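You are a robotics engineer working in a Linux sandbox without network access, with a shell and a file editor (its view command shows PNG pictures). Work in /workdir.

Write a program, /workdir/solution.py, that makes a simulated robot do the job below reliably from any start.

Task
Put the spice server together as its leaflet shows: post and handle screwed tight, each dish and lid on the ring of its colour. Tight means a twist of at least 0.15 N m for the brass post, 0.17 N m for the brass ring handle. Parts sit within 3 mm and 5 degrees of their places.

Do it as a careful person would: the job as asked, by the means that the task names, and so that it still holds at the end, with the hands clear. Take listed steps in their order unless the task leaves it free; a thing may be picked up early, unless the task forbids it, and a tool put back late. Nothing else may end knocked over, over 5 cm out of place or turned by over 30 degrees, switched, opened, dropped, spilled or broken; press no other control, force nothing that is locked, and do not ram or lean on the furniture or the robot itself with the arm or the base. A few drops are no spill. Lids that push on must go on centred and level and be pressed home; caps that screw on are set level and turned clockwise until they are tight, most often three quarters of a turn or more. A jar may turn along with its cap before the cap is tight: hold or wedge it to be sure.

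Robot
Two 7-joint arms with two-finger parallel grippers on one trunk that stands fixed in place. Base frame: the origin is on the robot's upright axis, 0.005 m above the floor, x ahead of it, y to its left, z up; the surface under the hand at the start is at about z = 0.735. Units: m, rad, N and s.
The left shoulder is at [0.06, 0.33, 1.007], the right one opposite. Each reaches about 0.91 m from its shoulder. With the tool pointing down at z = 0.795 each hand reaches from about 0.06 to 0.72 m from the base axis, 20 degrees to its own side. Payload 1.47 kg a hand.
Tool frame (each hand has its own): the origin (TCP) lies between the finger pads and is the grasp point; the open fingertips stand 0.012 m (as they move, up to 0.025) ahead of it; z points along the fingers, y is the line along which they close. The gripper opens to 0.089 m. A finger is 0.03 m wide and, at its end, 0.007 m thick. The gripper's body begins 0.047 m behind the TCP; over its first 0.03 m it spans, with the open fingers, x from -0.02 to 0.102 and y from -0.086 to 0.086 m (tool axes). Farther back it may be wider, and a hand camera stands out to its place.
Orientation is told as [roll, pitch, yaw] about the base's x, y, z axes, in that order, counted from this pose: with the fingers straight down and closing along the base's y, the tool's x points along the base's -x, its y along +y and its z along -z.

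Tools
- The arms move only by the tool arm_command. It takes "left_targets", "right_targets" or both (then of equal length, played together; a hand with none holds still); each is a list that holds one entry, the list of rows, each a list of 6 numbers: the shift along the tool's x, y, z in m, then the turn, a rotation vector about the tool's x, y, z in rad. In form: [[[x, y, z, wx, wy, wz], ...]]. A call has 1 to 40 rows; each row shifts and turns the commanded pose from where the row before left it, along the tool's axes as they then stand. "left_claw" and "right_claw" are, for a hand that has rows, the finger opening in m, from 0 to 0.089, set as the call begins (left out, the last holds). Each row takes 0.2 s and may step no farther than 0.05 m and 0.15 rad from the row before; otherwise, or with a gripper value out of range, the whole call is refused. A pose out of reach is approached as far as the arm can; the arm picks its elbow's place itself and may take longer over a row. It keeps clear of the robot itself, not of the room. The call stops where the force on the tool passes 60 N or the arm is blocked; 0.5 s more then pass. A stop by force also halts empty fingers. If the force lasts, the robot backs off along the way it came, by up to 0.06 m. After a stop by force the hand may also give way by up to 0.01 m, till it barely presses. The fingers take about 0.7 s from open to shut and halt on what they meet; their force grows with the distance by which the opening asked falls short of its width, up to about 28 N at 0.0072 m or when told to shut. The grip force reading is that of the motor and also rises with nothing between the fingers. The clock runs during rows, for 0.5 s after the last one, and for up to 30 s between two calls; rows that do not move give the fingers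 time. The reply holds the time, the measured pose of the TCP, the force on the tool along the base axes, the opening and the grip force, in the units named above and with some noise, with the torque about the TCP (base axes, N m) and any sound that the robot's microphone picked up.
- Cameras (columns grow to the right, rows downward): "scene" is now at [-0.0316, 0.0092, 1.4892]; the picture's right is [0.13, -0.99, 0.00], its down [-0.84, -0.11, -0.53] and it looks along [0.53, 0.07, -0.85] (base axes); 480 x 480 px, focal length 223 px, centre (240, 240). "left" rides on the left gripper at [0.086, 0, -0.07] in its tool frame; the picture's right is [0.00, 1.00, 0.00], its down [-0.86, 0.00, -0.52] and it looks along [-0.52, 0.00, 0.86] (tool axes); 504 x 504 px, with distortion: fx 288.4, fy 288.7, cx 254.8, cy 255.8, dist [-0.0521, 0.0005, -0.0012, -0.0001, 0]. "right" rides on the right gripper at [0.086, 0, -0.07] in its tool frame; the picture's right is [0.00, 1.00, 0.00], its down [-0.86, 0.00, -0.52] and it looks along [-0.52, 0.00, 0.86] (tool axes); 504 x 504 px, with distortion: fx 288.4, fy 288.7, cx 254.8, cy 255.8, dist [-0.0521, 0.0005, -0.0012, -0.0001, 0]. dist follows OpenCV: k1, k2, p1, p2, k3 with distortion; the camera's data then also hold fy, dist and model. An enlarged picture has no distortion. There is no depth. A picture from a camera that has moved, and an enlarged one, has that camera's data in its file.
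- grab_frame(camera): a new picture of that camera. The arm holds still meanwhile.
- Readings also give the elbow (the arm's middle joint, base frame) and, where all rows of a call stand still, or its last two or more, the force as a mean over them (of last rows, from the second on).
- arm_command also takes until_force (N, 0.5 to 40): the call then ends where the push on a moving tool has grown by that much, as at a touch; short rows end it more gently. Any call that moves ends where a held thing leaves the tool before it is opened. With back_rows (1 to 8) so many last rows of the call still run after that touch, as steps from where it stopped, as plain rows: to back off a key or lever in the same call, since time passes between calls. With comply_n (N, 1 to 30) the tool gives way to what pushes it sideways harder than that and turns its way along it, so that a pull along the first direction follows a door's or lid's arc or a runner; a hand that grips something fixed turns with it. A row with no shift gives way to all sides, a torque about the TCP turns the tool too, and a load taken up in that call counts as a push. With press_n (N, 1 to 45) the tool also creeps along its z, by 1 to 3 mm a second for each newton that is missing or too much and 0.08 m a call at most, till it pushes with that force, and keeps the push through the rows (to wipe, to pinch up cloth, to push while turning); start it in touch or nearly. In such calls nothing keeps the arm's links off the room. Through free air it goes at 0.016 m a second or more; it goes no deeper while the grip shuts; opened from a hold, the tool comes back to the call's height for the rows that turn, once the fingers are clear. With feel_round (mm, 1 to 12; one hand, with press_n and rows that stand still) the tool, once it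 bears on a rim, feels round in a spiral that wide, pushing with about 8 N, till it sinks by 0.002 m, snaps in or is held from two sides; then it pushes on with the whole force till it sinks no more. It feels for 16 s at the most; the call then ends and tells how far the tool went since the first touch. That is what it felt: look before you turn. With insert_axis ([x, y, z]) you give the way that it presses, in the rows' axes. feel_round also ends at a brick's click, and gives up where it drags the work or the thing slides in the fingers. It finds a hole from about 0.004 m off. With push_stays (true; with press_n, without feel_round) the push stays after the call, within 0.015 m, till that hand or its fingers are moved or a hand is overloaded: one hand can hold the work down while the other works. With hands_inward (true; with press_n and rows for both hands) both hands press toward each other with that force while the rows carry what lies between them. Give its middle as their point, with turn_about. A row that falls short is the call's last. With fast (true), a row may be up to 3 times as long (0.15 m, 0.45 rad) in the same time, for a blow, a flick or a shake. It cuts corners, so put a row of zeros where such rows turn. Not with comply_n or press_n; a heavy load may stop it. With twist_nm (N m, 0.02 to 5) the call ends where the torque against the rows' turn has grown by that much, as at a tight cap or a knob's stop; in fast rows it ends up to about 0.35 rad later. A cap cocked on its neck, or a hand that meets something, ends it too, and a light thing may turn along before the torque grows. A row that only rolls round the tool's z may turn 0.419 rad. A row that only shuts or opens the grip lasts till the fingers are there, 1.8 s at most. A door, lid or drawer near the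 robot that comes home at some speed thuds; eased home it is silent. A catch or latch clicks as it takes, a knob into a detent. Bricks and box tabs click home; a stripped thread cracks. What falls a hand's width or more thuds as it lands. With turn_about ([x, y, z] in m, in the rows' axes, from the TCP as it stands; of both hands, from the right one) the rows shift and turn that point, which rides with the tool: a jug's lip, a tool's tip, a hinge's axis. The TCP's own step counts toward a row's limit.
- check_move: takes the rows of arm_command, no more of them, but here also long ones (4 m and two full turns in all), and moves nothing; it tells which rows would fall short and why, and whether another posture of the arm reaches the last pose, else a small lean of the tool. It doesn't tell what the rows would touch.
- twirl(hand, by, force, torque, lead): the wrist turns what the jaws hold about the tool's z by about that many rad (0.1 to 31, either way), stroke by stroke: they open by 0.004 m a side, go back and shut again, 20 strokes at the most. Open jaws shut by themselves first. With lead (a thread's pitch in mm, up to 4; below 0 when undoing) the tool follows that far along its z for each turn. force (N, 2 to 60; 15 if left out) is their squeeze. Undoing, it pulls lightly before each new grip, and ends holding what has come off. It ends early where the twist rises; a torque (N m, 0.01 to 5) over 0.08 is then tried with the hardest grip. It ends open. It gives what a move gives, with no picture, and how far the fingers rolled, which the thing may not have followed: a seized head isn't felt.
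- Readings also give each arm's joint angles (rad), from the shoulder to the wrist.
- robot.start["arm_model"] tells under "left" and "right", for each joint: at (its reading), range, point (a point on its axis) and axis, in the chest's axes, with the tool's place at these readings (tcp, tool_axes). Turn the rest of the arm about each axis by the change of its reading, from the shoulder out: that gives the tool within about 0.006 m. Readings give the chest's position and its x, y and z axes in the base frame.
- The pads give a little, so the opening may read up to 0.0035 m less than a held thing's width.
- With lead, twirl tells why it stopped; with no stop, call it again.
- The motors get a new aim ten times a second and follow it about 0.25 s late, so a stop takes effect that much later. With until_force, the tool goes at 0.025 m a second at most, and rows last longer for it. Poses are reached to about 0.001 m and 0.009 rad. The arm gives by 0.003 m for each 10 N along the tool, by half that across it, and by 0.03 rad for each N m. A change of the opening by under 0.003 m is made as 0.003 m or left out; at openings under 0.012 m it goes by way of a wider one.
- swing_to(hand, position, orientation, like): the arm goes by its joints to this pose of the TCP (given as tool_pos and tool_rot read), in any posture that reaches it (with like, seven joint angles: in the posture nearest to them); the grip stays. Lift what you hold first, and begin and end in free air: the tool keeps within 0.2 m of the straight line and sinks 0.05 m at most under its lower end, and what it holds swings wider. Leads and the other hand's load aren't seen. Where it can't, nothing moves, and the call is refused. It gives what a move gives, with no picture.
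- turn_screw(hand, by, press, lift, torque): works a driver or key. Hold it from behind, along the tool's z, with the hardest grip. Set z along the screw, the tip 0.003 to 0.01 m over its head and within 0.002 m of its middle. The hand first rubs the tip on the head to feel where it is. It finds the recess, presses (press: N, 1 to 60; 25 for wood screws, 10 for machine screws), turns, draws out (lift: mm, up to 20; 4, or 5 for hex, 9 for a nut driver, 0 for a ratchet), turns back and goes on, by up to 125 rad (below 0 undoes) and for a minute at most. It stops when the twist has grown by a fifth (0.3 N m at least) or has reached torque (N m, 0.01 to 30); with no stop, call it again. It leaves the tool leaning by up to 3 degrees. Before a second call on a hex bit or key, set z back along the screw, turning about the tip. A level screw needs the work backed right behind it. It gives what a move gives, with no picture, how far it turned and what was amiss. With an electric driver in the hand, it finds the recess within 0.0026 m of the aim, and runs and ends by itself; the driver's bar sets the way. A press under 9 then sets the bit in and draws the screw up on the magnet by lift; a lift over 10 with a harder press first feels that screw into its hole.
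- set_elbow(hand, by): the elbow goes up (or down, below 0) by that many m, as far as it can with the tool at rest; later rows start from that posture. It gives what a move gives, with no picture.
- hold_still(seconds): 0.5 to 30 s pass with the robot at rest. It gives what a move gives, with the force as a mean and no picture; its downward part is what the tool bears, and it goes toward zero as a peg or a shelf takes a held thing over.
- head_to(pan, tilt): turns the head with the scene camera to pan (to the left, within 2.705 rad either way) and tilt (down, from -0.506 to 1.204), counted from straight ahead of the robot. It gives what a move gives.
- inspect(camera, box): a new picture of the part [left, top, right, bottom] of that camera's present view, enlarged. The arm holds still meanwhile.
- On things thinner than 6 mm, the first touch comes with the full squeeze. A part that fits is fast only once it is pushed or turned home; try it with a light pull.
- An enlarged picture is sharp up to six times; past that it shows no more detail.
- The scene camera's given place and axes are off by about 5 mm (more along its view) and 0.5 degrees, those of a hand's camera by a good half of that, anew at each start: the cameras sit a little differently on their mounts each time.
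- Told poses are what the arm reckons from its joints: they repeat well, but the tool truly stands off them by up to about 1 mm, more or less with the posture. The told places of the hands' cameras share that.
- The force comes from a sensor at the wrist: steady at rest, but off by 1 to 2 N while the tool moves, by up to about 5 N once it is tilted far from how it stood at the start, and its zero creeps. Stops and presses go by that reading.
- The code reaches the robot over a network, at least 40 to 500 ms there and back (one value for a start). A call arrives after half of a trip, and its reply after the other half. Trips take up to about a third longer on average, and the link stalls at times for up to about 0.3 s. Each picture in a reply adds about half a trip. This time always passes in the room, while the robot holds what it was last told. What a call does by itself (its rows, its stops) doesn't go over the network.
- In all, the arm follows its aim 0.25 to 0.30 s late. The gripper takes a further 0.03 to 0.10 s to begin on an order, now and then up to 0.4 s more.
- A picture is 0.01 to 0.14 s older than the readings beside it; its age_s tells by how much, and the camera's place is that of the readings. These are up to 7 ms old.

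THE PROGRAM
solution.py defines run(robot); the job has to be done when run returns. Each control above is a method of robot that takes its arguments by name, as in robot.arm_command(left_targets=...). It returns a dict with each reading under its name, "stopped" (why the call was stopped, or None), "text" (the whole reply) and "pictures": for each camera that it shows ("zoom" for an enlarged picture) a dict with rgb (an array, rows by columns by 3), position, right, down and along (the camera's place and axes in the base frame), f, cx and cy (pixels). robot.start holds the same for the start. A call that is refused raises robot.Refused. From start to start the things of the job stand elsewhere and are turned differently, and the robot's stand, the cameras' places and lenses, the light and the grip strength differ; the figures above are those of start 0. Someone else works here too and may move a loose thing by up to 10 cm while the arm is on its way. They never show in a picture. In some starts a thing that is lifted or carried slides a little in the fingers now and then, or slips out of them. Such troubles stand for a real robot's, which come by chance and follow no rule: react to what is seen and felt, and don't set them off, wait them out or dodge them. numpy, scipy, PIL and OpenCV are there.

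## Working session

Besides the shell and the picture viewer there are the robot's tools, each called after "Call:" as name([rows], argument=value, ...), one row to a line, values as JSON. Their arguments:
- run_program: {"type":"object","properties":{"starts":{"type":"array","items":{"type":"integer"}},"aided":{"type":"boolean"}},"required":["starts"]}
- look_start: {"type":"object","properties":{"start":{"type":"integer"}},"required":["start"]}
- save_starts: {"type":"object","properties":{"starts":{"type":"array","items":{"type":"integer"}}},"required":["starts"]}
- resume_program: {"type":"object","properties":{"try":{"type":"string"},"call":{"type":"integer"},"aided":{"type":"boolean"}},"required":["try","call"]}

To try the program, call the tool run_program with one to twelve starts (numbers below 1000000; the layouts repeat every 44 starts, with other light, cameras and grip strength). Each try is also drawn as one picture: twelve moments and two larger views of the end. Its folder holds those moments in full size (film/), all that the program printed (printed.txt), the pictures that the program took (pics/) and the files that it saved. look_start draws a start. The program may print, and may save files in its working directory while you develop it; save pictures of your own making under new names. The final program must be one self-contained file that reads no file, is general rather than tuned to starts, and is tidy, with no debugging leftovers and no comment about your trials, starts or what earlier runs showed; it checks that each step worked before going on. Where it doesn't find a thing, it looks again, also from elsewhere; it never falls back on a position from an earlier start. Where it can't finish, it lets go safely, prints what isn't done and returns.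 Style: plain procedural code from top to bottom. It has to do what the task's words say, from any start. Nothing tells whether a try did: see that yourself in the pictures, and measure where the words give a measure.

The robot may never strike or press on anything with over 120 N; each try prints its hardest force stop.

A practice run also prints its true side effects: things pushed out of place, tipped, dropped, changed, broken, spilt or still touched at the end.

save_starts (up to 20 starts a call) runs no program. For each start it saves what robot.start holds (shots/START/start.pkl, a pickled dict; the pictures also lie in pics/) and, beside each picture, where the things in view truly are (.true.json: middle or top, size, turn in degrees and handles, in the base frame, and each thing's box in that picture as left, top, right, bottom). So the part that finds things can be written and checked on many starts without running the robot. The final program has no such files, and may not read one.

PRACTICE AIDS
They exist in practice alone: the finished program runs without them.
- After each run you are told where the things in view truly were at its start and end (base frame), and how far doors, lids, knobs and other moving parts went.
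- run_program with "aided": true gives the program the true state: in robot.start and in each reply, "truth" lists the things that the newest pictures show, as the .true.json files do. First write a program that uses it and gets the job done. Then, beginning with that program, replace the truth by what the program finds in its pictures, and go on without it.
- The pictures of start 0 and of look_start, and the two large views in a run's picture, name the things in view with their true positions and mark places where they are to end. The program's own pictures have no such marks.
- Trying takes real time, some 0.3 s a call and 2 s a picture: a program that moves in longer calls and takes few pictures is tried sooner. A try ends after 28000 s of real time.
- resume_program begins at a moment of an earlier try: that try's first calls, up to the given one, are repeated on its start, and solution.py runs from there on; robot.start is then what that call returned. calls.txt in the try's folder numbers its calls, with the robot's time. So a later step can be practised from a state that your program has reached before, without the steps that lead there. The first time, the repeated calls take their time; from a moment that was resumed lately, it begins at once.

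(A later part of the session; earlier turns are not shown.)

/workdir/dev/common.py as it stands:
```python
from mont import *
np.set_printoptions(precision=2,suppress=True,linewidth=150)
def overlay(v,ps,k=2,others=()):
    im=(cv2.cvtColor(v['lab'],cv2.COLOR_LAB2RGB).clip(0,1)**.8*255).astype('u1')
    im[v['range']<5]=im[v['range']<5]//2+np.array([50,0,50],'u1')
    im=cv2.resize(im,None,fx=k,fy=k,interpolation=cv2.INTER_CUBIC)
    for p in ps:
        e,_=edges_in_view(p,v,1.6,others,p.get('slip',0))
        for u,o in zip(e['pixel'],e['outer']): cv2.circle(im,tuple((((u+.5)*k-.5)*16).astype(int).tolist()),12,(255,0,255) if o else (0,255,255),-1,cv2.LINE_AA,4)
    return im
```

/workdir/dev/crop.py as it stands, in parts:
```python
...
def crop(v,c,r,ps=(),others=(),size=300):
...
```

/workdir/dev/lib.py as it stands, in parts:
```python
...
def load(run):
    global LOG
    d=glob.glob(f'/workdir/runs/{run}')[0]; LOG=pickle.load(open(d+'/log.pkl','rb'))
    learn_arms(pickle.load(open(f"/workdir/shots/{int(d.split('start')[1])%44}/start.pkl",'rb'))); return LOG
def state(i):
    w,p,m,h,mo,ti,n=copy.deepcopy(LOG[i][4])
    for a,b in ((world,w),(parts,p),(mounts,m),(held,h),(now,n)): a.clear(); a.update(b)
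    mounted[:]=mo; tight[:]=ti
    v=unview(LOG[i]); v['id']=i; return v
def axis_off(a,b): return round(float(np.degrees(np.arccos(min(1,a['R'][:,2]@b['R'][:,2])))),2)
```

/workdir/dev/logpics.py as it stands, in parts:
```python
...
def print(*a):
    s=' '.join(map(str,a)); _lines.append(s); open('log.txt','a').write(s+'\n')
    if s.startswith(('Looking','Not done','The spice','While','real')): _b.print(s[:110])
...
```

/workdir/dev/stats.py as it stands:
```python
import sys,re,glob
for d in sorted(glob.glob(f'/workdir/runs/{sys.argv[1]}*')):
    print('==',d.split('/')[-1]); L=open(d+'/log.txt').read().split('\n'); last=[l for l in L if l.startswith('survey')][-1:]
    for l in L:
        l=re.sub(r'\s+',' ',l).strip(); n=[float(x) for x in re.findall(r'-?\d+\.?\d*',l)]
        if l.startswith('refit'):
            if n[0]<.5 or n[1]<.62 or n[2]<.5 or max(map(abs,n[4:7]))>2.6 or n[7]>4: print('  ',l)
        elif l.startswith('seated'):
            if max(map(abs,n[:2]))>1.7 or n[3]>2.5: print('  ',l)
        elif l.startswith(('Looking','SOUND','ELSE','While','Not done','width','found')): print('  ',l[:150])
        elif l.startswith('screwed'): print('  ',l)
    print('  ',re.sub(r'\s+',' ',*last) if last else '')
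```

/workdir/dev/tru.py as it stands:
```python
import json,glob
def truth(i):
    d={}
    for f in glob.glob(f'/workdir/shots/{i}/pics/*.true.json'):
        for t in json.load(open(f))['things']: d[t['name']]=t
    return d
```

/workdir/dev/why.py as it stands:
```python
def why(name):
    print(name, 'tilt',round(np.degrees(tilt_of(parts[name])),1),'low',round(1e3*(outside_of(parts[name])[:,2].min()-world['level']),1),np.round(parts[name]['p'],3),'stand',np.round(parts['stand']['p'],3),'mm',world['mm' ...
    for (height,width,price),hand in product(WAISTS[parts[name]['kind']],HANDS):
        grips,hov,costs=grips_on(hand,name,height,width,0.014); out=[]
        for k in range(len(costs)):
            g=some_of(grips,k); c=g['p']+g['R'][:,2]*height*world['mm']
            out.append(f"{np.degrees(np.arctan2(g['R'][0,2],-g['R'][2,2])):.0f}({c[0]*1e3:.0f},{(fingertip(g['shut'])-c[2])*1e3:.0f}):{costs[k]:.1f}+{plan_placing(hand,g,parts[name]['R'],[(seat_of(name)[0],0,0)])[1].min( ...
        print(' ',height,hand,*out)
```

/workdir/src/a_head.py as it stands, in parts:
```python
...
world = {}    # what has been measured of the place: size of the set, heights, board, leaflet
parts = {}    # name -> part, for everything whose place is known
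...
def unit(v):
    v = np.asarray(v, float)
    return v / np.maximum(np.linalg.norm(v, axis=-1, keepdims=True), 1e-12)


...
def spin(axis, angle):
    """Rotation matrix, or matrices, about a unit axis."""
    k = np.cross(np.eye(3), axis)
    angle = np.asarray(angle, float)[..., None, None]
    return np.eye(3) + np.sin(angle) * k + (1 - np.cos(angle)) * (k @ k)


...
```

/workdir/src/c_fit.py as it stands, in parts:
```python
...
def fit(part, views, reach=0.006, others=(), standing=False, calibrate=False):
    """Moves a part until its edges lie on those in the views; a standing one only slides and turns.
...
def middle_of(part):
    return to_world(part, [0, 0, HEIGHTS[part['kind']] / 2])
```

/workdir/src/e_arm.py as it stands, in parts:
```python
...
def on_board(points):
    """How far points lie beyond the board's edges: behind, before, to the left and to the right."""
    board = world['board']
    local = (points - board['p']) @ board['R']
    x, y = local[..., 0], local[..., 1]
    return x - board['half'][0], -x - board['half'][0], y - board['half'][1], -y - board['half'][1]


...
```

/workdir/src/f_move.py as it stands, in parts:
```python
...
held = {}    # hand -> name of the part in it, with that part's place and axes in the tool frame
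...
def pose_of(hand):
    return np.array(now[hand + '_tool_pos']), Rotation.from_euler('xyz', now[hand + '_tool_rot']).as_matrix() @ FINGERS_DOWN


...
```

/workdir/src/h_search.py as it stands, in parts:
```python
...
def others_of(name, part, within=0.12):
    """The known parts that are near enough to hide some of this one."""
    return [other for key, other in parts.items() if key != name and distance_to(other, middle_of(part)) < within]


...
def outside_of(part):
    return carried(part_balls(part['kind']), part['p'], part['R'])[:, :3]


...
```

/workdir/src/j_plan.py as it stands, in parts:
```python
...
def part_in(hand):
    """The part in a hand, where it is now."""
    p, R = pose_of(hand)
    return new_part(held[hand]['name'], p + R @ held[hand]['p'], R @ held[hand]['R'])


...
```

```bash
cd /workdir; python3 dev/stats.py 025 | cut -c1-210; grep -h "down True" runs/025*/log.txt | tr -s ' '
```

```text
== 025_start225
   screwed [ 0.1 -0. 0.3] 23.0 0
   refit handle 0.88 0.88 0.94 0.83 [-0.5 0.7 0.3] 5.4 68
   screwed [ 0.2 0.3 -0.2] 22.5 0
   refit green dish 0.51 0.66 0.45 1.32 [-0.8 0.2 -0. ] 0.0 195
   refit green dish 0.46 0.61 0.45 1.31 [-0.8 -0. -0. ] 0.0 198
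   Looking again: the green dish is not where it was.
   refit blue dish 0.46 0.52 0.7 0.72 [0.2 0.3 0. ] 0.0 228
   survey 860.4 ss:0.00 pp:[ 0.3 0.1 -0. ]0.0 hh:[ 0.2 0.3 -0.2]0.2 yd:[-1. -0.7 -0. ]0.0 gd:[-1.3 -0.8 -0. ]0.0 bd:[0.2 0.3 0. ]0.0 yl:[ 0.1 -1.5 -0.4]0.3 gl:[-1.2 -0.3 0.1]0.1 bl:[-1.3 -0.4 0.4]0.1
== 025_start227
   screwed [ 0.3 -0.1 0.1] 32.0 0
   refit handle 0.87 0.86 0.95 2.68 [ 0.2 -0.1 -0.3] 17.0 84
   screwed [ 0.2 -0.1 -0.3] 24.8 0
   refit stand 0.68 0.65 0.48 0.38 [0.9 0.3 0. ] 0.0 120
   refit green dish 0.56 0.72 0.44 1.26 [-1.5 0.8 0. ] 0.0 186
   refit green dish 0.61 0.71 0.44 1.28 [-1.2 0.6 0. ] 0.0 189
   refit green dish 0.59 0.74 0.43 1.12 [-1.6 -0.2 0. ] 0.0 192
   refit blue dish 0.52 0.55 0.66 0.73 [ 1.1 -0.2 0. ] 0.0 213
   survey 944.9 ss:0.00 pp:[-0.1 -0. 0. ]0.0 hh:[ 0.2 -0.1 -0.3]0.4 yd:[-0.6 0.6 -0. ]0.0 gd:[-1.6 -0.2 0. ]0.0 bd:[ 1.1 -0.2 0. ]0.0 yl:[-0.9 0. -0.6]0.4 gl:[-1.1 0.3 -0.5]0.2 bl:[-0.7 0. 0.2]0.2
== 025_start232
   screwed [-0.1 -0.3 0.3] 27.8 0
   refit handle 0.95 0.88 0.93 2.76 [-0.1 0.3 0.4] 14.9 96
   screwed [-0.1 0.3 0.4] 43.2 0
   refit green dish 0.83 0.87 0.86 1.0 [-1.3 -1. 4. ] 0.4 127
   refit yellow lid 0.86 0.88 0.85 1.0 [-0.9 0.1 3.2] 0.6 169
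   refit blue dish 0.76 0.55 0.69 0.65 [ 1.4 0.4 -0. ] 0.0 219
   refit blue dish 0.72 0.57 0.63 0.62 [ 0.6 -0.9 -0. ] 0.0 222
   survey 1106.5 ss:0.00 pp:[ 0.5 -0.4 0. ]0.0 hh:[-0.1 0.3 0.4]0.0 yd:[-1.3 0.1 -0. ]0.0 gd:[-1.4 1.2 -0. ]0.0 bd:[ 0.6 -0.9 -0. ]0.0 yl:[ 0.3 -0.2 -1.9]0.2 gl:[-0.8 -0.6 -1.5]0.1 bl:[ 1. -1.2 -2.4]0.7
== 025_start234
   refit post 0.99 0.99 0.93 1.0 [ 7. -1.2 -7.4] 0.6 53
   Looking again: there is no room for this grip on the post.
   screwed [-0.1 -0.1 0.2] 23.3 0
   refit handle 0.82 0.88 0.98 0.32 [ 0.8 0.8 -0.3] 4.8 87
   Looking again: the handle does not get tight.
   Looking again: there is no room to grip the handle.
   refit handle 0.47 0.42 1.0 0.93 [-5.6 2.7 16.9] 12.1 157
   refit handle 0.44 0.39 1.0 0.94 [-0. 0.4 0.4] 0.9 157
   Looking again: the handle is not where it was.
   Not done: handle, yellow dish, green dish, blue dish, yellow lid, green lid, blue lid
   survey 1028.5 ss:0.00 bd:0.52 bl:0.48 gd:0.42 gl:0.55 yd:0.54 yl:0.54 hh:0.36 pp:[0.2 0.2 0. ]0.0
== 025_start238
   screwed [-0.1 -0.1 0.3] 27.0 0
   refit stand 0.56 0.61 0.68 0.91 [ 0.2 1. -0. ] 0.0 71
   refit handle 0.43 0.47 0.79 2.9 [-0.2 -0.1 -0.2] 1.5 81
   screwed [-0.2 -0.1 -0.2] 29.6 0
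   seated [ 2.4 -0.4 0.2] 0.7
   refit blue dish 0.47 0.69 0.56 1.0 [-0.1 0.2 -0. ] 0.0 207
   survey 1272.8 ss:0.00 pp:[0.3 0.1 0. ]0.0 hh:[-0.2 -0.1 -0.2]1.0 yd:[-1.3 -0.6 -0. ]0.0 gd:[-0.5 0.4 -0. ]0.0 bd:[-0.1 0.2 -0. ]0.0 yl:[-1. -0.9 0.2]0.2 gl:[-0.5 0.7 -0.3]0.4 bl:[ 0.6 -0.3 -0.4]0.2
== 025_start240
   screwed [0. 0. 0.1] 31.3 0
   Looking again: a swing ended early: stopped (left hand): the held thing left the tool; the commanded pose is now the measured one.
   refit handle 0.87 0.84 0.96 3.0 [ 0.3 0.2 -0.1] 7.1 112
   screwed [ 0.3 0.2 -0.1] 29.1 0
   refit blue dish 0.67 0.54 0.71 0.79 [-4.6 -6.4 0.2] 0.6 172
   refit blue dish 0.57 0.53 0.69 0.86 [-1.3 1.2 -0. ] 1.0 175
   refit blue dish 0.58 0.54 0.67 0.88 [0.2 0.5 0. ] 0.2 178
   refit blue dish 0.58 0.53 0.65 0.89 [-0. -0.1 -0.1] 0.6 181
   refit blue dish 0.56 0.54 0.68 0.88 [ 0.1 -0.2 0.1] 0.4 184
   refit blue dish 0.57 0.53 0.67 0.9 [ 0. 0.3 -0.2] 0.1 187
   refit blue dish 0.61 0.56 0.68 0.87 [-0.3 -0.4 0.1] 0.1 190
   refit blue dish 0.58 0.54 0.66 0.9 [ 0.5 -0.1 0. ] 0.3 193
   refit blue dish 0.6 0.55 0.68 0.87 [-0.4 0.4 0.1] 0.3 196
   refit blue dish 0.58 0.55 0.68 0.89 [ 0.3 -0.5 0.2] 0.2 199
   refit blue dish 0.58 0.54 0.66 0.89 [-0.3 0.3 -0.1] 0.2 202
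   Looking again: the blue dish does not go into its seat.
   Looking again: the blue dish can't be set down from this grip.
   refit green dish 0.58 0.71 0.44 1.0 [-1.2 -0.3 -0. ] 0.0 287
   refit green dish 0.64 0.76 0.48 0.91 [-1. -0.4 -0. ] 0.0 290
   survey 1206.2 ss:0.00 pp:[ 0.1 0.2 -0. ]0.0 hh:[ 0.3 0.2 -0.1]0.2 yd:[-0.9 -0.6 -0. ]0.0 gd:[-1. -0.4 -0. ]0.0 bd:[-0.4 -1. -0. ]0.0 yl:[-0.8 -0.2 -0.1]0.1 gl:[ 0.1 -1.2 -0.5]0.2 bl:[ 0.2 -0.7 -0.5]0.6
== 025_start245
   Looking again: a move ended early: stopped in row 6 (left hand): the held thing left the tool; the commanded pose is now the measured one.
   screwed [0.1 0.1 0.1] 31.3 0
   Looking again: a move ended early: stopped in row 8 (right hand): the held thing left the tool; the commanded pose is now the measured one.
   Looking again: the handle can't be set down from this grip.
   Looking again: the handle can't be set down from this grip.
   Not done: handle, yellow dish, green dish, blue dish, yellow lid, green lid, blue lid
   survey 531.9 ss:0.00 bd:0.44 bl:0.53 gd:0.51 gl:0.69 yl:0.61 yd:0.40 hh:0.74 pp:[0.1 0.1 0.1]0.1
== 025_start249
   refit post 0.95 0.91 0.93 1.0 [-0.9 -2.9 0.2] 1.1 53
   screwed [-0. -0.1 0.4] 23.7 0
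   Looking again: there is no room to grip the handle.
   Looking again: there is no room to grip the handle.
   Looking again: there is no room to grip the handle.
   Looking again: there is no room to grip the handle.
   Not done: handle, yellow dish, green dish, blue dish, yellow lid, green lid, blue lid
   survey 389.5 ss:0.00 bd:0.47 bl:0.48 gd:0.40 gl:0.56 yd:0.46 yl:0.68 hh:0.60 pp:[-0. -0.1 0.4]0.1
 down True [ 0.6 -0.2 -2.7] True [-0.1 1. 1. ] -0.6
 down True [ 0.8 0.1 -2.7] False [-0.9 -0.6 3.2] -1.4
 down True [-0.9 0. -3.8] False [ 0.2 0.2 -0.4] -11.8
 down True [-0.5 -0. -4.6] False [-0.4 -0.3 0.2] -12.1
 down True [ 0.3 -0.3 -4.1] False [ 0. -0.4 0.2] -0.2
 down True [ 0.2 0.2 -3.5] True [ 0.1 -0.7 -0.5] -1.2
 down True [-1.2 0.8 -3.6] True [ 0. -0.2 -0.4] -1.6
 down True [ 0.3 0.1 -1.4] False [-1.2 0.8 3.4] 0.3
 down True [-0.5 -0.3 -3.6] True [-0.3 0.7 0.3] -0.2
 down True [ 0.2 -0.2 -3.3] False [-0.3 0.1 1.2] 0.2
 down True [-0.5 0.1 -2.8] False [-1. 0.1 1.4] 0.2
 down True [ 0.6 0. -4. ] False [-0.2 0.1 0.6] -12.2
```

```bash
cd /workdir && cat > dev/lg.sh <<'EOF'
# lg.sh run from-pattern count
sed -n "/$2/,\$p" runs/$1*/log.txt | grep -v "${4:-closer}" | head -$3 | sed -e "s/stopped in row \([0-9]*\) ([a-z]* hand): /STOP\1 /; s/the commanded pose is now the measured one//; s/'twist_nm'/tw/; s/'press_n'/pr/; s/the torque against the turn//" | tr -s ' ' | cut -c1-170
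EOF
sh dev/lg.sh 025_start234 '^handle' 50
```

```text
handle 319.8
 plan handle None inf None None
 plan handle left 0.9 -104.0 (24, 38)
 refit handle 0.89 0.88 0.97 1.0 [ 0.7 1.2 -0.8] 1.9 85
 refit handle 0.88 0.87 0.97 1.0 [-0. 0. -0.] 0.0 85
 refit handle 0.94 0.94 0.97 0.96 [0.3 0.1 0.5] 0.2 86
 refit handle 0.91 0.91 0.97 1.96 [-0.1 -0.1 -0.1] 0.1 86
 down True [ 0.2 0.2 -3.5] True [ 0.1 -0.7 -0.5] -1.2
 refit handle 0.82 0.88 0.98 0.32 [ 0.8 0.8 -0.3] 4.8 87
survey 369.1 ss:0.00 bd:0.49 bl:0.58 gd:0.49 gl:0.53 yd:0.57 yl:0.61 hh:0.76 pp:[-0.1 -0.1 0.2]0.1
handle 369.1
 plan handle left 4.32 -65.0 (39, 53)
 refit handle 0.93 0.93 0.92 1.0 [ 0.9 0.8 -1. ] 1.9 97
 refit handle 0.93 0.93 0.92 1.0 [ 0. -0. -0.] 0.0 97
 refit handle 0.94 0.93 0.91 1.0 [-0.1 0.1 0.3] 0.2 98
 refit handle 0.93 0.93 0.91 2.0 [ 0. -0.1 -0.1] 0.1 98
 down True [-1.2 0.8 -3.6] True [ 0. -0.2 -0.4] -1.6
 refit handle 0.92 0.93 0.91 0.87 [-0.1 0. 0.9] 2.1 99
REFUSED left [ 0.58 -0.17 0.06 2.71 1.61 0.3 -2.05] [ 0.16 0.06 -0. 2.25 1.64 0.84 0.9 ] [[0.57518019 0.11128981 0.97628441]] it found no way there; nothing moved
 refit stand 0.93 0.92 0.88 1.02 [-0.9 -0.4 0. ] 0.1 102
 refit post 0.88 0.87 0.96 1.99 [-0. -0. 0.] 0.0 102
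 refit handle 0.87 0.88 0.92 1.65 [-0. 0.1 -0.1] 0.4 102
 line up [ 1.1 0.5 45.9] 0.2
 refit stand 0.9 0.9 0.88 1.57 [ 0. -0. 0.] 0.1 105
 refit post 0.9 0.9 0.96 2.33 [ 0.2 0.2 -0. ] 0.0 105
 refit handle 0.77 0.82 0.91 1.72 [-0.3 -0.2 0.4] 0.6 105
 line up [-0.3 -0.6 0. ] 0.6
 lowered [-0.7 1. 4.6] True
 refit stand 0.91 0.9 0.88 1.56 [-0.4 0.6 0. ] 0.2 108
 refit post 0.88 0.88 0.96 2.21 [0.1 0.2 0. ] 0.0 108
 refit handle 0.88 0.86 0.9 1.82 [ 0.3 -0.7 0.2] 1.5 108
 seated [ 0.1 -0.2 4.8] 0.2
 refit handle 0.98 0.95 0.97 1.0 [0.3 0.4 0.2] 1.5 109
 strokes left 5.445427266222309 0.0
 turn 4.53 {tw: 0.08} None [0.01 0.02 0. ] [ 0.8 -0.7 -2.3] 0.0379 [584.4 93. 936.6] -1.906
 turned 4.53 4.532 [0.5 0.4 4.3]
 turn -4.71 {} None [0.01 0.05 0. ] [ 0.4 0. -0.4] 0.0521 [585.2 90.7 937.5] 2.601
 turn 4.71 {tw: 0.08} None [-0.01 -0.04 0.02] [ 1.1 0.1 -1.6] 0.006 [582.5 91.7 936.6] -1.901
 turned 9.24 4.705 [0.5 0.4 3.5]
 turn -4.71 {} None [-0.07 0.01 0.01] [ 0.1 0.4 -0.5] 0.0516 [583.8 93.4 937.4] 2.606
 turn 4.71 {tw: 0.08} None [0.02 0. 0.01] [ 0.7 0.1 -0.2] 0.0379 [585.9 90.2 936.6] -1.899
 turned 13.95 4.71 [0.5 0.4 2.8]
 turn -4.71 {} None [0.07 0.06 0.01] [ 0.4 -0.5 -0.7] 0.0521 [583.2 88.9 936.6] 2.615
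 turn 4.72 {tw: 0.08} None [-0.03 0.02 0. ] [ 0.1 0.7 -0.3] 0.006 [583.6 91.5 935.6] -1.908
 turned 18.66 4.717 [0.5 0.4 2. ]
 turn -4.71 {} None [0.03 0.05 0.01] [ 0.4 -0.3 -0.7] 0.0516 [584.5 91.6 936.1] 2.595
 turn 4.71 {tw: 0.08} None [ 0.01 0.04 -0.01] [ 0.8 -2.1 -0.5] 0.0379 [581.5 90.4 935.3] -1.901
 turned 23.37 4.709 [0.5 0.4 1.2]
 turn -4.71 {} None [0.03 0. 0. ] [-0.1 -0.3 -0.3] 0.0521 [582.1 93.1 935.8] 2.606
 turn 4.71 {tw: 0.08} None [-0.02 -0.01 0. ] [ 0.4 -0.1 -2.2] 0.006 [584.3 91.7 933.6] -1.906
```

```bash
cd /workdir && sh dev/lg.sh 025_start232 'strokes' 70 'closer\|refit\|turned'
```

```text
 strokes left 5.445427266222309 0.0
 turn 4.71 {tw: 0.08} None [ 0. -0.03 0. ] [-0.8 0.3 0.7] 0.0243 [579.9 102.5 880.4] -1.84
 turn -4.71 {} None [-0.01 -0.07 -0.01] [-0.4 0. 0.5] 0.0387 [580.5 102.1 881.4] 2.606
 turn 4.71 {tw: 0.08} None [ 0.37 -0.01 0. ] [ 0.2 -1.1 0.3] 0.0243 [579.7 101.7 879.3] -1.831
 turn -4.71 {} None [ 0.08 -0.04 -0.01] [-0.2 -0.6 0.4] 0.0384 [580.2 102.7 880.1] 2.601
 turn 4.71 {tw: 0.08} None [ 0.04 -0.12 -0.01] [-0.5 0.4 0.2] 0.0243 [580.5 101. 878.6] -1.829
 turn -4.71 {} None [ 0.02 -0.09 -0.02] [-0.5 -0.1 0.1] 0.0384 [578.3 101.5 878.3] 2.609
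 turn 4.71 {tw: 0.08} None [ 0.22 -0.03 -0.04] [ 0.4 -0.3 0.1] 0.0243 [580.2 102.4 878.2] -1.841
 turn -4.71 {} None [ 0.02 -0.02 -0.03] [-0.1 -0.1 0. ] 0.0384 [580.2 102.9 878.8] 2.599
 turn 4.71 {tw: 0.08} None [ 0.06 -0.06 -0.04] [-0.4 -0.6 0.3] 0.0243 [580.2 101.2 877.3] -1.82
 turn -4.71 {} None [ 0.03 -0.05 -0.02] [-0.2 -0.2 0.5] 0.0384 [578.9 101.7 877. ] 2.601
 turn 4.71 {tw: 0.08} STOP18 the torque grew by the amount asked; [ 0.05 0. -0.07] [ 0.8 -1.2 1. ] 0.0243 [578.6 102.4 877. ] 0.464
 turn -1.57 {} None [ 0.03 -0.04 -0.02] [-0.2 -0.2 0.3] 0.0384 [579.5 100.6 877.1] 1.951
 turn 0.8 {tw: 0.22, pr: 10} STOP16 the torque grew by the amount asked; [ 0.04 -0.01 -0.07] [ 0.2 -0.5 0.5] 0.0243 [581.3 102.1 876.3] 1.679
 turn 0.8 {tw: 0.22, pr: 10} STOP3 the torque grew by the amount asked; [ 0.03 -0.06 -0.07] [ 0.1 -0.1 0.2] 0.0243 [581.2 101.8 876.5] 1.66
 screwed [-0.1 -0.3 0.3] 27.8 0
survey 263.0 ss:0.00 bd:0.60 bl:0.62 gd:0.48 gl:0.65 yd:0.64 yl:0.66 hh:0.83 pp:[-0.1 -0.3 0.3]0.4
handle 263.0
 plan handle None inf None None
 plan handle left 0.83 -104.0 (23, 37)
 down True [ 0.3 -0.3 -4.1] False [ 0. -0.4 0.2] -0.2
survey 309.6 ss:0.00 bd:0.60 bl:0.62 gd:0.47 gl:0.66 yd:0.65 yl:0.69 hh:0.80 pp:[-0.1 -0.3 0.3]0.4
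handle 309.6
 plan handle right 4.38 -52.0 (23, 37)
 down False [-0.3 0.1 0.4] False [ 1.1 -0.3 -0.7] 3.5
 line up [-0.8 -1.1 47.1] 1.2
 line up [-0.5 1. 0.1] 0.8
 lowered [-0.2 -0.4 4.6] True
 seated [-0.1 0.2 4. ] 0.3
 strokes right 2.9321531433504737 0.3000000000000001
 turn 1.17 {tw: 0.08} STOP6 the torque grew by the amount asked; [ 0.03 0. -0.03] [ 0. -1. 0.5] 0.0365 [580. 97.9 925. ] -0.656
 turn 0.6 {tw: 0.28, pr: 10} None [-0.09 -0.01 0.02] [-1.6 -4.6 9.9] 0.0365 [579.1 102.2 925.7] 0.063
 turn -1.57 {} None [-0.06 -0.11 -0.04] [-0.7 0.4 0.2] 0.0499 [581. 100.2 918. ] -1.564
 turn 1.57 {tw: 0.08} STOP8 the torque grew by the amount asked; [-0.02 -0.01 -0.05] [ 0.1 -0.4 0.2] 0.0056 [581.4 98.7 925.2] -0.808
 turn 0.75 {tw: 0.28, pr: 10} None [-0.09 0.18 0.04] [-1.8 -3.4 9.7] 0.0056 [579.1 101.8 925.2] 0.058
 turn -1.57 {} None [-0.03 -0.12 -0.05] [-0.9 0.2 0.1] 0.0504 [580.8 100.4 917.9] -1.573
 turn 1.58 {tw: 0.08} STOP10 the torque grew by the amount asked; [-0.02 -0.01 -0.03] [ 2. -2.7 0.6] 0.0365 [581.4 96.9 924.7] -0.614
 turn 0.57 {tw: 0.28, pr: 10} None [-0.08 0. 0.05] [-1.1 -3.7 9.2] 0.0365 [578.6 103. 925.3] 0.079
 turn -1.57 {} None [ 0.04 -0.1 -0.06] [-0.7 -0.2 -0.1] 0.0499 [580.5 98.3 917.6] -1.553
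 turn 1.57 {tw: 0.08} STOP12 the torque grew by the amount asked; [ 0.06 0.09 -0.02] [-0.1 0. 0.6] 0.0056 [577.8 100.7 924.6] -0.005
 turn -1.57 {} None [ 0. -0.11 -0.06] [-0.8 0. 0.3] 0.0509 [581.4 99.1 924.7] -1.621
 turn 0.8 {tw: 0.28, pr: 10} None [-0.02 -0.08 0.01] [-2.5 -3.2 9.1] 0.0365 [580.1 98.5 925.3] -0.874
 turn 0.84 {tw: 0.08} STOP6 the torque grew by the amount asked; [ 0.07 0.02 -0.03] [-0.2 -0.6 0. ] 0.0365 [577.2 99.6 918.6] -0.295
 turn 0.33 {tw: 0.28, pr: 10} None [-0.03 0.07 0.05] [-2.1 -1.9 8.2] 0.0365 [578.4 101.7 925.8] 0.103
 turn -1.57 {} None [-0.04 -0.06 -0.03] [-0.4 0.2 0.1] 0.0499 [581.8 99.2 919. ] -1.541
 turn 1.57 {tw: 0.08} STOP9 the torque grew by the amount asked; [ 0. -0.01 -0.04] [-0.5 -1.2 0.2] 0.0056 [578.6 99.1 924.1] -0.44
 turn 0.46 {tw: 0.28, pr: 10} None [-0.12 0.28 0.06] [-1.4 -2.2 9.2] 0.0056 [579. 102.1 925. ] 0.12
 turn -1.57 {} None [-0.05 -0.08 -0.03] [-0.4 0.3 0.5] 0.0504 [579.9 100.7 916.4] -1.525
 turn 1.57 {tw: 0.08} STOP7 the torque grew by the amount asked; [-0.07 -0.02 -0.02] [ 1.2 -1.7 1.2] 0.0365 [580.6 96.5 925. ] -0.922
 turn 0.8 {tw: 0.28, pr: 10} None [0.18 0.12 0.05] [-2.3 -5. 9.2] 0.0365 [579.6 101.4 924.8] -0.007
 turn 0.12 {tw: 0.08} None [0.02 0.03 0.04] [ 1. -0.3 2.9] 0.0365 [575.8 100.5 917.2] 0.143
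 turn -1.57 {} None [ 0. -0.03 -0.02] [-0.1 0.1 -0.2] 0.0499 [582.2 97.4 915.4] -1.517
 turn 1.57 {tw: 0.08} STOP10 the torque grew by the amount asked; [-0.06 0.02 -0.05] [ 1.5 -2.3 1. ] 0.0056 [578.8 97.9 925.2] -0.426
 turn 0.48 {tw: 0.28, pr: 10} None [-0.1 0.22 0.04] [-1.8 -2.9 9.3] 0.0056 [579.7 102.5 924.5] 0.147
 turn -1.57 {} None [-0.08 -0.16 -0.03] [-1. 0.4 0.5] 0.0496 [579.6 101.1 916.6] -1.501
 turn 1.57 {tw: 0.08} STOP7 the torque grew by the amount asked; [ 0.02 0.06 -0.04] [-0.6 0.1 1.9] 0.0365 [580.3 97.7 924.1] -0.941
 turn 0.8 {tw: 0.28, pr: 10} None [-0.02 0.03 0.05] [-1.8 -3. 9.2] 0.0365 [578.9 102.1 923.9] -0.038
 turn 0.17 {tw: 0.08} None [0.02 0.05 0.02] [-2. -0.1 0.2] 0.036 [575.7 100.5 915.5] 0.159
 turn -1.57 {} None [-0.01 -0.03 -0.03] [-0.2 0.1 -0.2] 0.0499 [582.7 97. 915.8] -1.492
 turn 1.57 {tw: 0.08} STOP12 the torque grew by the amount asked; [0.01 0.01 0. ] [ 1.4 -1.6 0. ] 0.0056 [579.4 98.1 922.5] -0.133
 turn 0.25 {tw: 0.28, pr: 10} None [-0.1 0.2 0.02] [-3.3 -3.4 8.7] 0.0056 [579.2 101.8 923.9] 0.161
 turn -1.57 {} None [-0.07 -0.07 -0.03] [-0.7 0.5 -0.7] 0.0509 [581.1 99.9 915.6] -1.492
 turn 1.58 {tw: 0.08} STOP8 the torque grew by the amount asked; [-0.03 -0.03 -0.04] [0.6 0.7 1.6] 0.0365 [579.9 97.2 924.8] -0.721
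 turn 0.77 {tw: 0.28, pr: 10} None [-0.12 -0.01 0.02] [-2.2 -4.4 8.9] 0.0365 [578.8 102.6 923.9] 0.176
 turn -1.57 {} None [-0.1 -0.14 -0.03] [-1. 0.7 0.2] 0.0499 [579.1 99.9 915.9] -1.484
 turn 1.57 {tw: 0.08} STOP9 the torque grew by the amount asked; [ 0.03 -0.06 -0.04] [-0.1 -0.6 0.4] 0.0056 [580.1 96.4 923.3] -0.536
 turn 0.6 {tw: 0.28, pr: 10} None [-0.12 0.12 0.03] [-2. -3. 10.3] 0.0056 [579.1 102.3 923.1] 0.187
 turn -1.57 {} None [-0.08 -0.06 -0.01] [-0.4 0.7 0. ] 0.0504 [580.3 100.9 913.7] -1.475
 turn 1.57 {tw: 0.08} STOP8 the torque grew by the amount asked; [ 0.04 0.04 -0.03] [-0.2 0. 0.4] 0.0365 [578.6 97.3 923.8] -0.553
 turn 0.63 {tw: 0.28, pr: 10} None [-0.1 -0.03 0.03] [-1.9 -2.5 9.2] 0.0365 [578.7 102.3 923.1] 0.183
```

```bash
cd /workdir && sh dev/lg.sh 025_start234 '^handle' 100 'closer\|refit\|turned\|turn -' | sed -n '19,40p'; sh dev/lg.sh 025_start245 'strokes' 12 'closer\|refit\|turned\|turn -'; grep -h "strokes" runs/025_start2{38,40}/log.txt;  sh dev/lg.sh 025_start238 '^handle' 100 'closer\|refit\|turned\|turn -' | sed -n '8,14p;40,48p'
```

```text
 turn 4.71 {tw: 0.08} None [ 0.01 0.04 -0.01] [ 0.8 -2.1 -0.5] 0.0379 [581.5 90.4 935.3] -1.901
 turn 4.71 {tw: 0.08} None [-0.02 -0.01 0. ] [ 0.4 -0.1 -2.2] 0.006 [584.3 91.7 933.6] -1.906
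 turn 4.71 {tw: 0.08} STOP9 the torque grew by the amount asked; [-0.02 -0.04 -0.12] [0.2 0.6 0. ] 0.0379 [583.6 91.7 934.2] 1.658
 turn 0.8 {tw: 0.28, pr: 10} None [-0.06 0.06 0.03] [-1.4 1.4 10.2] 0.006 [584.4 91. 924.2] 0.88
 turn 4.49 {tw: 0.08} STOP6 the torque grew by the amount asked; [ 0.03 0.07 -0.09] [ 0.7 0.1 -0.4] 0.0379 [584.5 91.9 933.5] 1.747
 turn 0.8 {tw: 0.28, pr: 10} None [0.14 0.03 0.03] [-1.7 0.8 10. ] 0.006 [585.1 90.9 924.8] 0.986
 turn 4.61 {tw: 0.08} STOP7 the torque grew by the amount asked; [ 0. 0.02 -0.08] [ 0.6 0.2 -0.8] 0.0379 [584.1 91.9 933.6] 1.759
 turn 0.8 {tw: 0.28, pr: 10} None [0.06 0.16 0.03] [-1.2 0.3 9.7] 0.006 [584.5 91. 925. ] 0.995
 turn 4.63 {tw: 0.08} STOP7 the torque grew by the amount asked; [ 0.05 0. -0.08] [ 0.1 -0.2 -0.4] 0.0379 [583.7 92.1 932.7] 1.756
 turn 0.8 {tw: 0.28, pr: 10} STOP24 the held thing left the tool; [-0.11 0.83 0.04] [-3.6 0.7 2.7] 0.0168 [583.9 91.5 922.6] 1.337
 turn 0.8 {tw: 0.28, pr: 10} None [0.04 0.16 0.02] [-1.9 0.6 9. ] 0.006 [582.2 91.8 926.2] 0.565
 turn 4.18 {tw: 0.08} STOP4 the torque grew by the amount asked; [-0.03 -0.04 -0.08] [-0.3 0.5 -0.2] 0.0379 [583.3 91.2 933.2] 1.749
 turn 0.8 {tw: 0.28, pr: 10} STOP23 the held thing left the tool; [0.11 0.1 0.02] [-2.1 0. 7.7] 0.006 [583.9 90.9 924.9] 1.34
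 turn 0.8 {tw: 0.28, pr: 10} None [0.1 0.18 0.02] [-5.1 0.8 11.1] 0.006 [583.8 92.1 928.8] 0.564
 turn 4.18 {tw: 0.08} STOP4 the torque grew by the amount asked; [ 0.04 0.04 -0.1 ] [ 0.3 0.3 -0.8] 0.0379 [583.8 91.5 933.4] 1.705
 turn 0.8 {tw: 0.28, pr: 10} None [0.11 0.05 0.04] [-3.6 2.2 11.3] 0.006 [585.1 91.5 924.9] 0.927
 turn 4.56 {tw: 0.08} STOP7 the torque grew by the amount asked; [ 0.06 -0.05 -0.08] [-0.4 0.8 0.8] 0.0379 [583. 90.8 934.2] 1.791
 turn 0.8 {tw: 0.28, pr: 10} None [0.14 0.1 0.03] [-1.6 0.4 9.6] 0.006 [585.6 91. 924.7] 1.012
 turn 4.65 {tw: 0.08} STOP7 the torque grew by the amount asked; [ 0.06 0.01 -0.09] [ 0.7 -0.3 -0.3] 0.0379 [583.8 91.4 932.9] 1.744
 turn 0.8 {tw: 0.28, pr: 10} STOP24 the held thing left the tool; [-0.05 -0.07 0. ] [ 1.1 -0.3 -0.2] 0.024 [584.4 91.8 917.7] 1.318
 turn 0.8 {tw: 0.28, pr: 10} None [ 0.09 -0.12 0.03] [0.2 0.1 9.1] 0.006 [584.9 90.7 933.3] 0.546
 turn 4.17 {tw: 0.08} STOP4 the torque grew by the amount asked; [ 0.07 -0.04 -0.08] [-0.3 0.1 -0.3] 0.0379 [583.1 91.6 933.3] 1.761
 strokes right 5.3930673886624785 0.0
 turn 4.71 {tw: 0.08} None [ 0.04 0.03 -0.01] [ 0.1 -0.3 -1.7] 0.0244 [580.6 76.1 878.8] 1.63
 turn 4.72 {tw: 0.08} None [ 0.02 0.04 -0.02] [ 0.4 -0.1 -2. ] 0.0244 [581.9 72.5 877.6] 1.625
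 turn 4.72 {tw: 0.08} None [ 0.03 -0.01 -0.01] [ 0.3 0.1 -1.7] 0.0244 [581.4 75. 876.8] 1.642
 turn 4.71 {tw: 0.08} None [-0.01 0.02 -0.02] [1.2 0. 0.3] 0.0244 [582.4 74.1 875.9] 1.628
 turn 4.71 {tw: 0.08} None [0. 0.01 0. ] [0.1 0. 0.2] 0.0244 [582.4 76.3 876.1] 1.649
 turn 4.71 {tw: 0.08} None [0.02 0.01 0. ] [ 0.3 -0.1 -1.3] 0.0244 [580.1 73.4 874. ] 1.625
 turn 4.71 {tw: 0.08} STOP2 the torque grew by the amount asked; [ 0. 0.04 -0.06] [0. 0.3 0.9] 0.0244 [581.5 75.6 874.7] -2.728
 turn 0.8 {tw: 0.22, pr: 10} STOP11 the torque grew by the amount asked; [ 0.03 0.04 -0.01] [0.1 0.1 0.7] 0.0244 [582.1 75.1 874.8] -2.555
 turn 0.8 {tw: 0.22, pr: 10} STOP3 the torque grew by the amount asked; [ 0.01 0.01 -0.04] [0.5 0.3 0.4] 0.0244 [582. 74.8 875.4] -2.538
 screwed [0.1 0.1 0.1] 31.3 0
survey 359.1 ss:0.00 bd:0.48 bl:0.66 gd:0.54 gl:0.65 yd:0.34 yl:0.70 hh:0.54 pp:[0.1 0.1 0.1]0.1
  strokes left 5.445427266222309 0.0
  strokes left 2.9321531433504737 0.2
  strokes left 5.445427266222309 0.0
  strokes left 3.0368728984701336 0.3000000000000001
 strokes left 2.9321531433504737 0.2
 turn 1.36 {tw: 0.08} None [ 0.24 -0.01 -0.02] [ 0. 0.3 -0.2] 0.0376 [709.6 151.8 915.3] -0.021
 turn 1.57 {tw: 0.08} None [-0.03 0.01 -0.01] [ 0.3 0.5 -3. ] 0.0061 [709.9 152.6 914.6] -0.028
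 turn 1.57 {tw: 0.08} None [-0.02 0.04 -0.01] [ 0.3 0.5 -0.4] 0.0376 [709.8 152.2 914.3] -0.023
 turn 1.57 {tw: 0.08} None [0.01 0.03 0.02] [ 0.3 0.2 -0.2] 0.0061 [711.3 151.4 915.2] -0.028
 turn 1.57 {tw: 0.08} None [0.05 0. 0.02] [ 0.3 0.5 -0.3] 0.0376 [710.1 151.5 914.5] -0.028
 turn 1.58 {tw: 0.08} None [-0.01 0.07 0. ] [-0.1 0.9 2. ] 0.0061 [709.8 152.6 913.8] -0.028
 plan green dish left 1.74 -39.0 (58, 72)
 down False [-0.5 -0.1 -0.1] False [-0.3 0.3 -0.7] 9.6
 line up [-0. 0.2 46.7] 0.3
 line up [-0. -0.5 -0.1] 0.2
 lowered [ 0.3 -0.1 1.3] False
 seated [-0.3 -0.1 1.2] 0.3
survey 901.1 ss:0.00 bd:0.58 bl:0.44 gl:0.58 yl:0.57 pp:[0.3 0.1 0. ]0.0 hh:[-0.2 -0.1 -0.2]1.0 yd:[-1.4 -0.3 0.6]0.2 gd:[-1.1 -0. 0.3]0.2
blue dish 901.1
 plan blue dish left 0.92 -26.0 (58, 72)
```

```bash
cd /workdir && sh dev/lg.sh 025_start245 '^post' 10 'closer\|turn'; sh dev/lg.sh 025_start245 '^handle' 60 'closer\|turn\|survey\| 1.0 \[-*0\. '; sh dev/lg.sh 025_start240 '^blue dish' 22 'closer\|refit\|survey'
```

```text
post 60.4
 plan post left 1.39 -52.0 (10, 24)
 refit post 0.94 0.95 0.98 1.0 [ 0. 1.3 -0.3] 0.5 47
 refit post 0.95 0.95 0.98 1.0 [-0. 0. -0.1] 0.1 47
 refit post 0.97 0.97 0.98 1.0 [ 0. -0.1 0.4] 0.2 48
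 refit post 0.95 0.95 0.98 2.0 [-0. 0.1 -0.2] 0.1 48
 down False [-0.2 -0.1 0.1] False [-0.4 -0.6 -0.8] 3.5
Looking again: a move ended early: STOP6 the held thing left the tool; .
survey 140.5 ss:0.00 bd:0.43 bl:0.63 gd:0.55 gl:0.64 yd:0.35 yl:0.71 hh:0.55 pp:0.90
post 140.5
handle 359.1
 plan handle right 5.93 -39.0 (23, 28)
 refit handle 0.99 0.95 0.93 0.98 [ 0.4 0.1 -0.3] 1.2 86
 refit handle 0.99 0.95 0.93 0.98 [-0. -0. 0.] 0.0 86
 refit handle 0.99 0.95 0.93 0.93 [-0.2 0.1 -0.1] 0.3 87
 refit handle 0.99 0.95 0.92 1.9 [ 0.1 -0. 0. ] 0.1 87
 down False [-0.8 -0.4 -0.3] False [-0.1 0.5 0.6] -6.2
Looking again: a move ended early: STOP8 the held thing left the tool; .
handle 389.8
 plan handle right 5.15 -52.0 (23, 37)
 refit handle 1.0 0.99 0.92 0.81 [0.1 0.1 0.3] 0.5 100
 refit handle 1.0 0.99 0.92 0.81 [0. 0. 0.] 0.0 100
 refit handle 0.99 0.99 0.94 0.96 [ 0.3 -0.2 -0.1] 0.5 101
 refit handle 1.0 0.99 0.93 1.76 [-0.2 0.1 0.1] 0.2 101
 down True [ 0.6 0. -4. ] False [-0.2 0.1 0.6] -12.2
 refit handle 0.99 0.99 0.96 0.45 [-0.1 0.4 -0.1] 1.1 102
Looking again: the handle can't be set down from this grip.
REFUSED right [ 0.79 -0.11 0.07 2.76 -1.52 0.84 2.29] [-0.3 -0.92 -0. 2.4 0.46 1.55 1.82] [[ 0.31567814 -0.29673823 1.12423444]] it found no way there; nothing moved
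handle 426.0
Looking again: the handle can't be set down from this grip.
handle 432.9
Not done: handle, yellow dish, green dish, blue dish, yellow lid, green lid, blue lid
real 873 cpu 224 pics 146
blue dish 762.7
 plan blue dish left 4.52 -39.0 (60, 65)
 down False [ 0.4 -0.5 -0.5] False [0.7 0. 0.1] 8.6
REFUSED left [-0.28 0.61 0.01 1.21 0.58 1.68 1.01] [ 0.23 1.15 -0.27 0.33 0.02 2.27 -0.43] [[0.60163713 0.27550095 0.95155205]] it found no way there; nothing moved
REFUSED left [-0.28 0.62 0.02 1.15 0.58 1.73 1.04] [-0.05 1.19 -0.05 0.17 0.26 2.41 0.33] [[0.58872439 0.30923104 0.97725507]] it found no way there; nothing moved
 line up [-4.7 -7.2 47.1] 0.4
 line up [-0.5 1.3 0.6] 1.0
 line up [-0.2 0.2 -0.3] 0.3
 lowered [ 0.2 -0.5 8.6] True
 seated [ 0.2 -0.4 8.5] 0.5
 line up [ 0.2 -0.5 0.5] 0.4
 lowered [ 0.4 -0.2 8.8] True
 seated [-0.6 -0.2 8.5] 0.2
 line up [-0.7 -0.2 0.8] 0.3
 lowered [-0.5 -1.4 8.5] True
 seated [-0.3 -1.3 8.5] 0.5
 line up [-0.4 -1.3 0.8] 0.3
 line up [-0.5 0. 0.6] 0.3
 lowered [-0.4 -0.6 8.9] True
 seated [-0.8 0.1 9. ] 0.3
Looking again: the blue dish does not go into its seat.
REFUSED left [ 0.68 0.98 -0.42 0.56 -0.32 1.42 -1.85] [ 0.4 0.89 -0.36 0.67 -0.09 2.17 -0.69] [[0.58712964 0.26700246 1.01084013]] it found no way there; nothing moved
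```

```bash
cd /workdir && cat dev/show.py dev/crop.py; python3 dev/show.py 025_start240 4 250 169 170 171 172 173 174 175 173r; cat > /tmp/a.py <<'EOF'
exec(open('/workdir/dev/lib.py').read()); exec(open('/workdir/dev/why.py').read())
L=load('025_start249'); state(len(L)-1); 
for i in range(len(L)-1,0,-1):
    if 'handle' in L[i][4][1] and L[i][4][0]['surveyed']: state(i); break
why('handle'); print(parts['handle']['R'].round(2), np.round(on_board(outside_of(parts['handle'])),3)[1].min(), world['board'])
EOF
python3 /tmp/a.py
```

```text
exec(open('/workdir/dev/lib.py').read())
# usage: show.py run cols size id...   (overlay uses the state logged at the next picture group if id ends with +)
load(sys.argv[1]); ims=[]
for a in sys.argv[4:]:
    i=int(a.rstrip('+r')); v=state(i)
    ps=list(parts.values())+[part_in(h) for h in held]
    if a.endswith('r'): v['range'][:]=10; ims.append(overlay(v,[],2)); continue
    ps=[p for p in ps if border(v,middle_of(p))>-.1]
    im=overlay(v,[],2)
    for p in ps:
        e,_=edges_in_view(p,v,1.6,[o for o in ps if o is not p])
        for u,o in zip(e['pixel'],e['outer']): cv2.circle(im,tuple((((u+.5)*2-.5)*16).astype(int).tolist()),20,(255,0,255) if o else (0,255,255),-1,cv2.LINE_AA,4)
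    cv2.putText(im,f"{i} {v['camera']}",(10,40),0,1.3,(255,255,255),3); ims.append(im)
mont(ims,'/tmp/m.png',int(sys.argv[2]),int(sys.argv[3]))
exec(open('/workdir/dev/lib.py').read())
def crop(v,c,r,ps=(),others=(),size=300):
    u,d=project(v,np.array(c)); h=r*v['f']/d; k=size/(2*h)
    im=(cv2.cvtColor(v['lab'],cv2.COLOR_LAB2RGB).clip(0,1)**.8*255).astype('u1')
    im[v['range']<d]=im[v['range']<d]//2+np.array([50,0,50],'u1')
    M=np.array([[k,0,size/2-k*u[0]],[0,k,size/2-k*u[1]]]); im=cv2.warpAffine(im,M,(size,size),flags=cv2.INTER_CUBIC)
    for p in ps:
        e,_=edges_in_view(p,v,1.6,others)
        for w,o in zip(e['pixel'],e['outer']): cv2.circle(im,tuple(((M@[*w,1])*16).astype(int).tolist()),10,(255,0,255) if o else (0,255,255),-1,cv2.LINE_AA,4)
    cv2.putText(im,f"{v.get('id')} {v['camera']}",(4,14),0,.5,(255,255,255),1)
    return im
handle tilt 103.9 low -13.7 [0.24 0.12 0.75] stand [0.46 0.17 0.74] mm 0.0010176709503718592
  5.3 left
  5.3 right
  30.8 left
  30.8 right
[[ 0.99  0.12  0.05]
 [ 0.07 -0.23 -0.97]
 [-0.1   0.97 -0.24]] 0.0 {'p': array([0.41, 0.2 , 0.75]), 'R': array([[ 1.  , -0.09,  0.  ],
       [ 0.09,  1.  ,  0.  ],
       [ 0.  ,  0.  ,  1.  ]]), 'half': array([0.16, 0.22])}
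```

View /tmp/m.png

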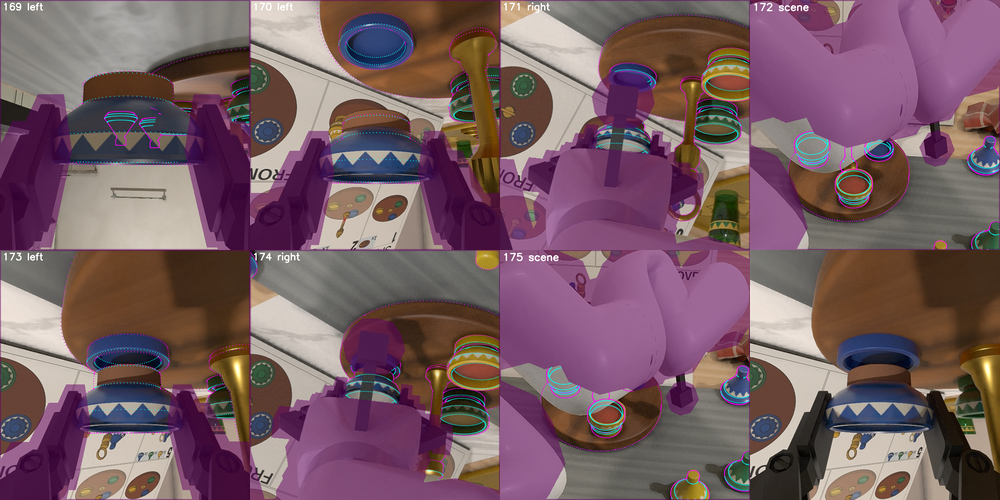

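```bash
cd /workdir && cat > /tmp/a.py <<'EOF'
exec(open('/workdir/dev/crop.py').read())
from PIL import Image
load('025_start240'); ims=[]
for ids in ((169,),(170,171,172),(173,174,175)):
    vs=[state(i) for i in ids]; p=part_in('left'); P,R=pose_of('left'); oth=others_of('blue dish',p); res=[]
    print(np.round((held['left']['p']+held['left']['R'][:,2]*.0265)*1e3,1), np.degrees(np.arctan2(held['left']['R'][0,2],-held['left']['R'][2,2])).round(1))
    for d in (-8,-4,0,4,8,12):
      for a in (-.1,0,.1):
        f=fit(dict(p,p=p['p']+d*1e-3*unit(p['p']-vs[0]['told']),R=spin(R[:,1],a)@p['R']),vs,.004,oth); res.append((round(f['match'],2),d,a,np.round((f['p']-p['p'])@R*1e3,1),axis_off(f,p),f))
    res.sort(key=lambda r:-r[0])
    for r in res[:3]+res[-1:]: print(ids[0],r[:5])
    ims+=[crop(vs[0],middle_of(p),.042,[p]),crop(vs[0],middle_of(p),.042,[res[0][5]])]
Image.fromarray(np.vstack([np.hstack(ims[::2]),np.hstack(ims[1::2])])).save('/tmp/m.png')
EOF
python3 /tmp/a.py
```

```text
[ 0.5 -0.5 10.1] -39.3
169 (np.float64(0.8), -8, 0, array([ 0.3,  0.5, -0.4]), 0.17)
169 (np.float64(0.8), -8, 0.1, array([ 0.2,  0.5, -0.4]), 0.17)
169 (np.float64(0.79), 8, 0.1, array([ 0.3,  0.5, -0.5]), 0.23)
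169 (np.float64(0.77), 12, -0.1, array([ 0.3,  0.5, -0.5]), 0.24)
[ 0.8 -0.   9.7] -39.5
170 (np.float64(0.88), -8, -0.1, array([ 1.7, -0.1,  0.6]), 3.56)
170 (np.float64(0.88), -4, -0.1, array([ 1.6, -0.1,  0.6]), 3.62)
170 (np.float64(0.88), 4, -0.1, array([ 1.6, -0.1,  0.6]), 3.61)
170 (np.float64(0.41), 8, 0.1, array([ 4.2, -0.2,  0.1]), 7.59)
[ 6.5 -1.   4.7] -39.8
173 (np.float64(0.84), -4, -0.1, array([-3.9,  1.1,  5.5]), 3.92)
173 (np.float64(0.84), 0, 0.1, array([-3.9,  1.1,  5.4]), 3.87)
173 (np.float64(0.84), 4, -0.1, array([-3.9,  1.1,  5.4]), 3.87)
173 (np.float64(0.55), 12, 0.1, array([-0. ,  1.9,  0.5]), 1.0)
```

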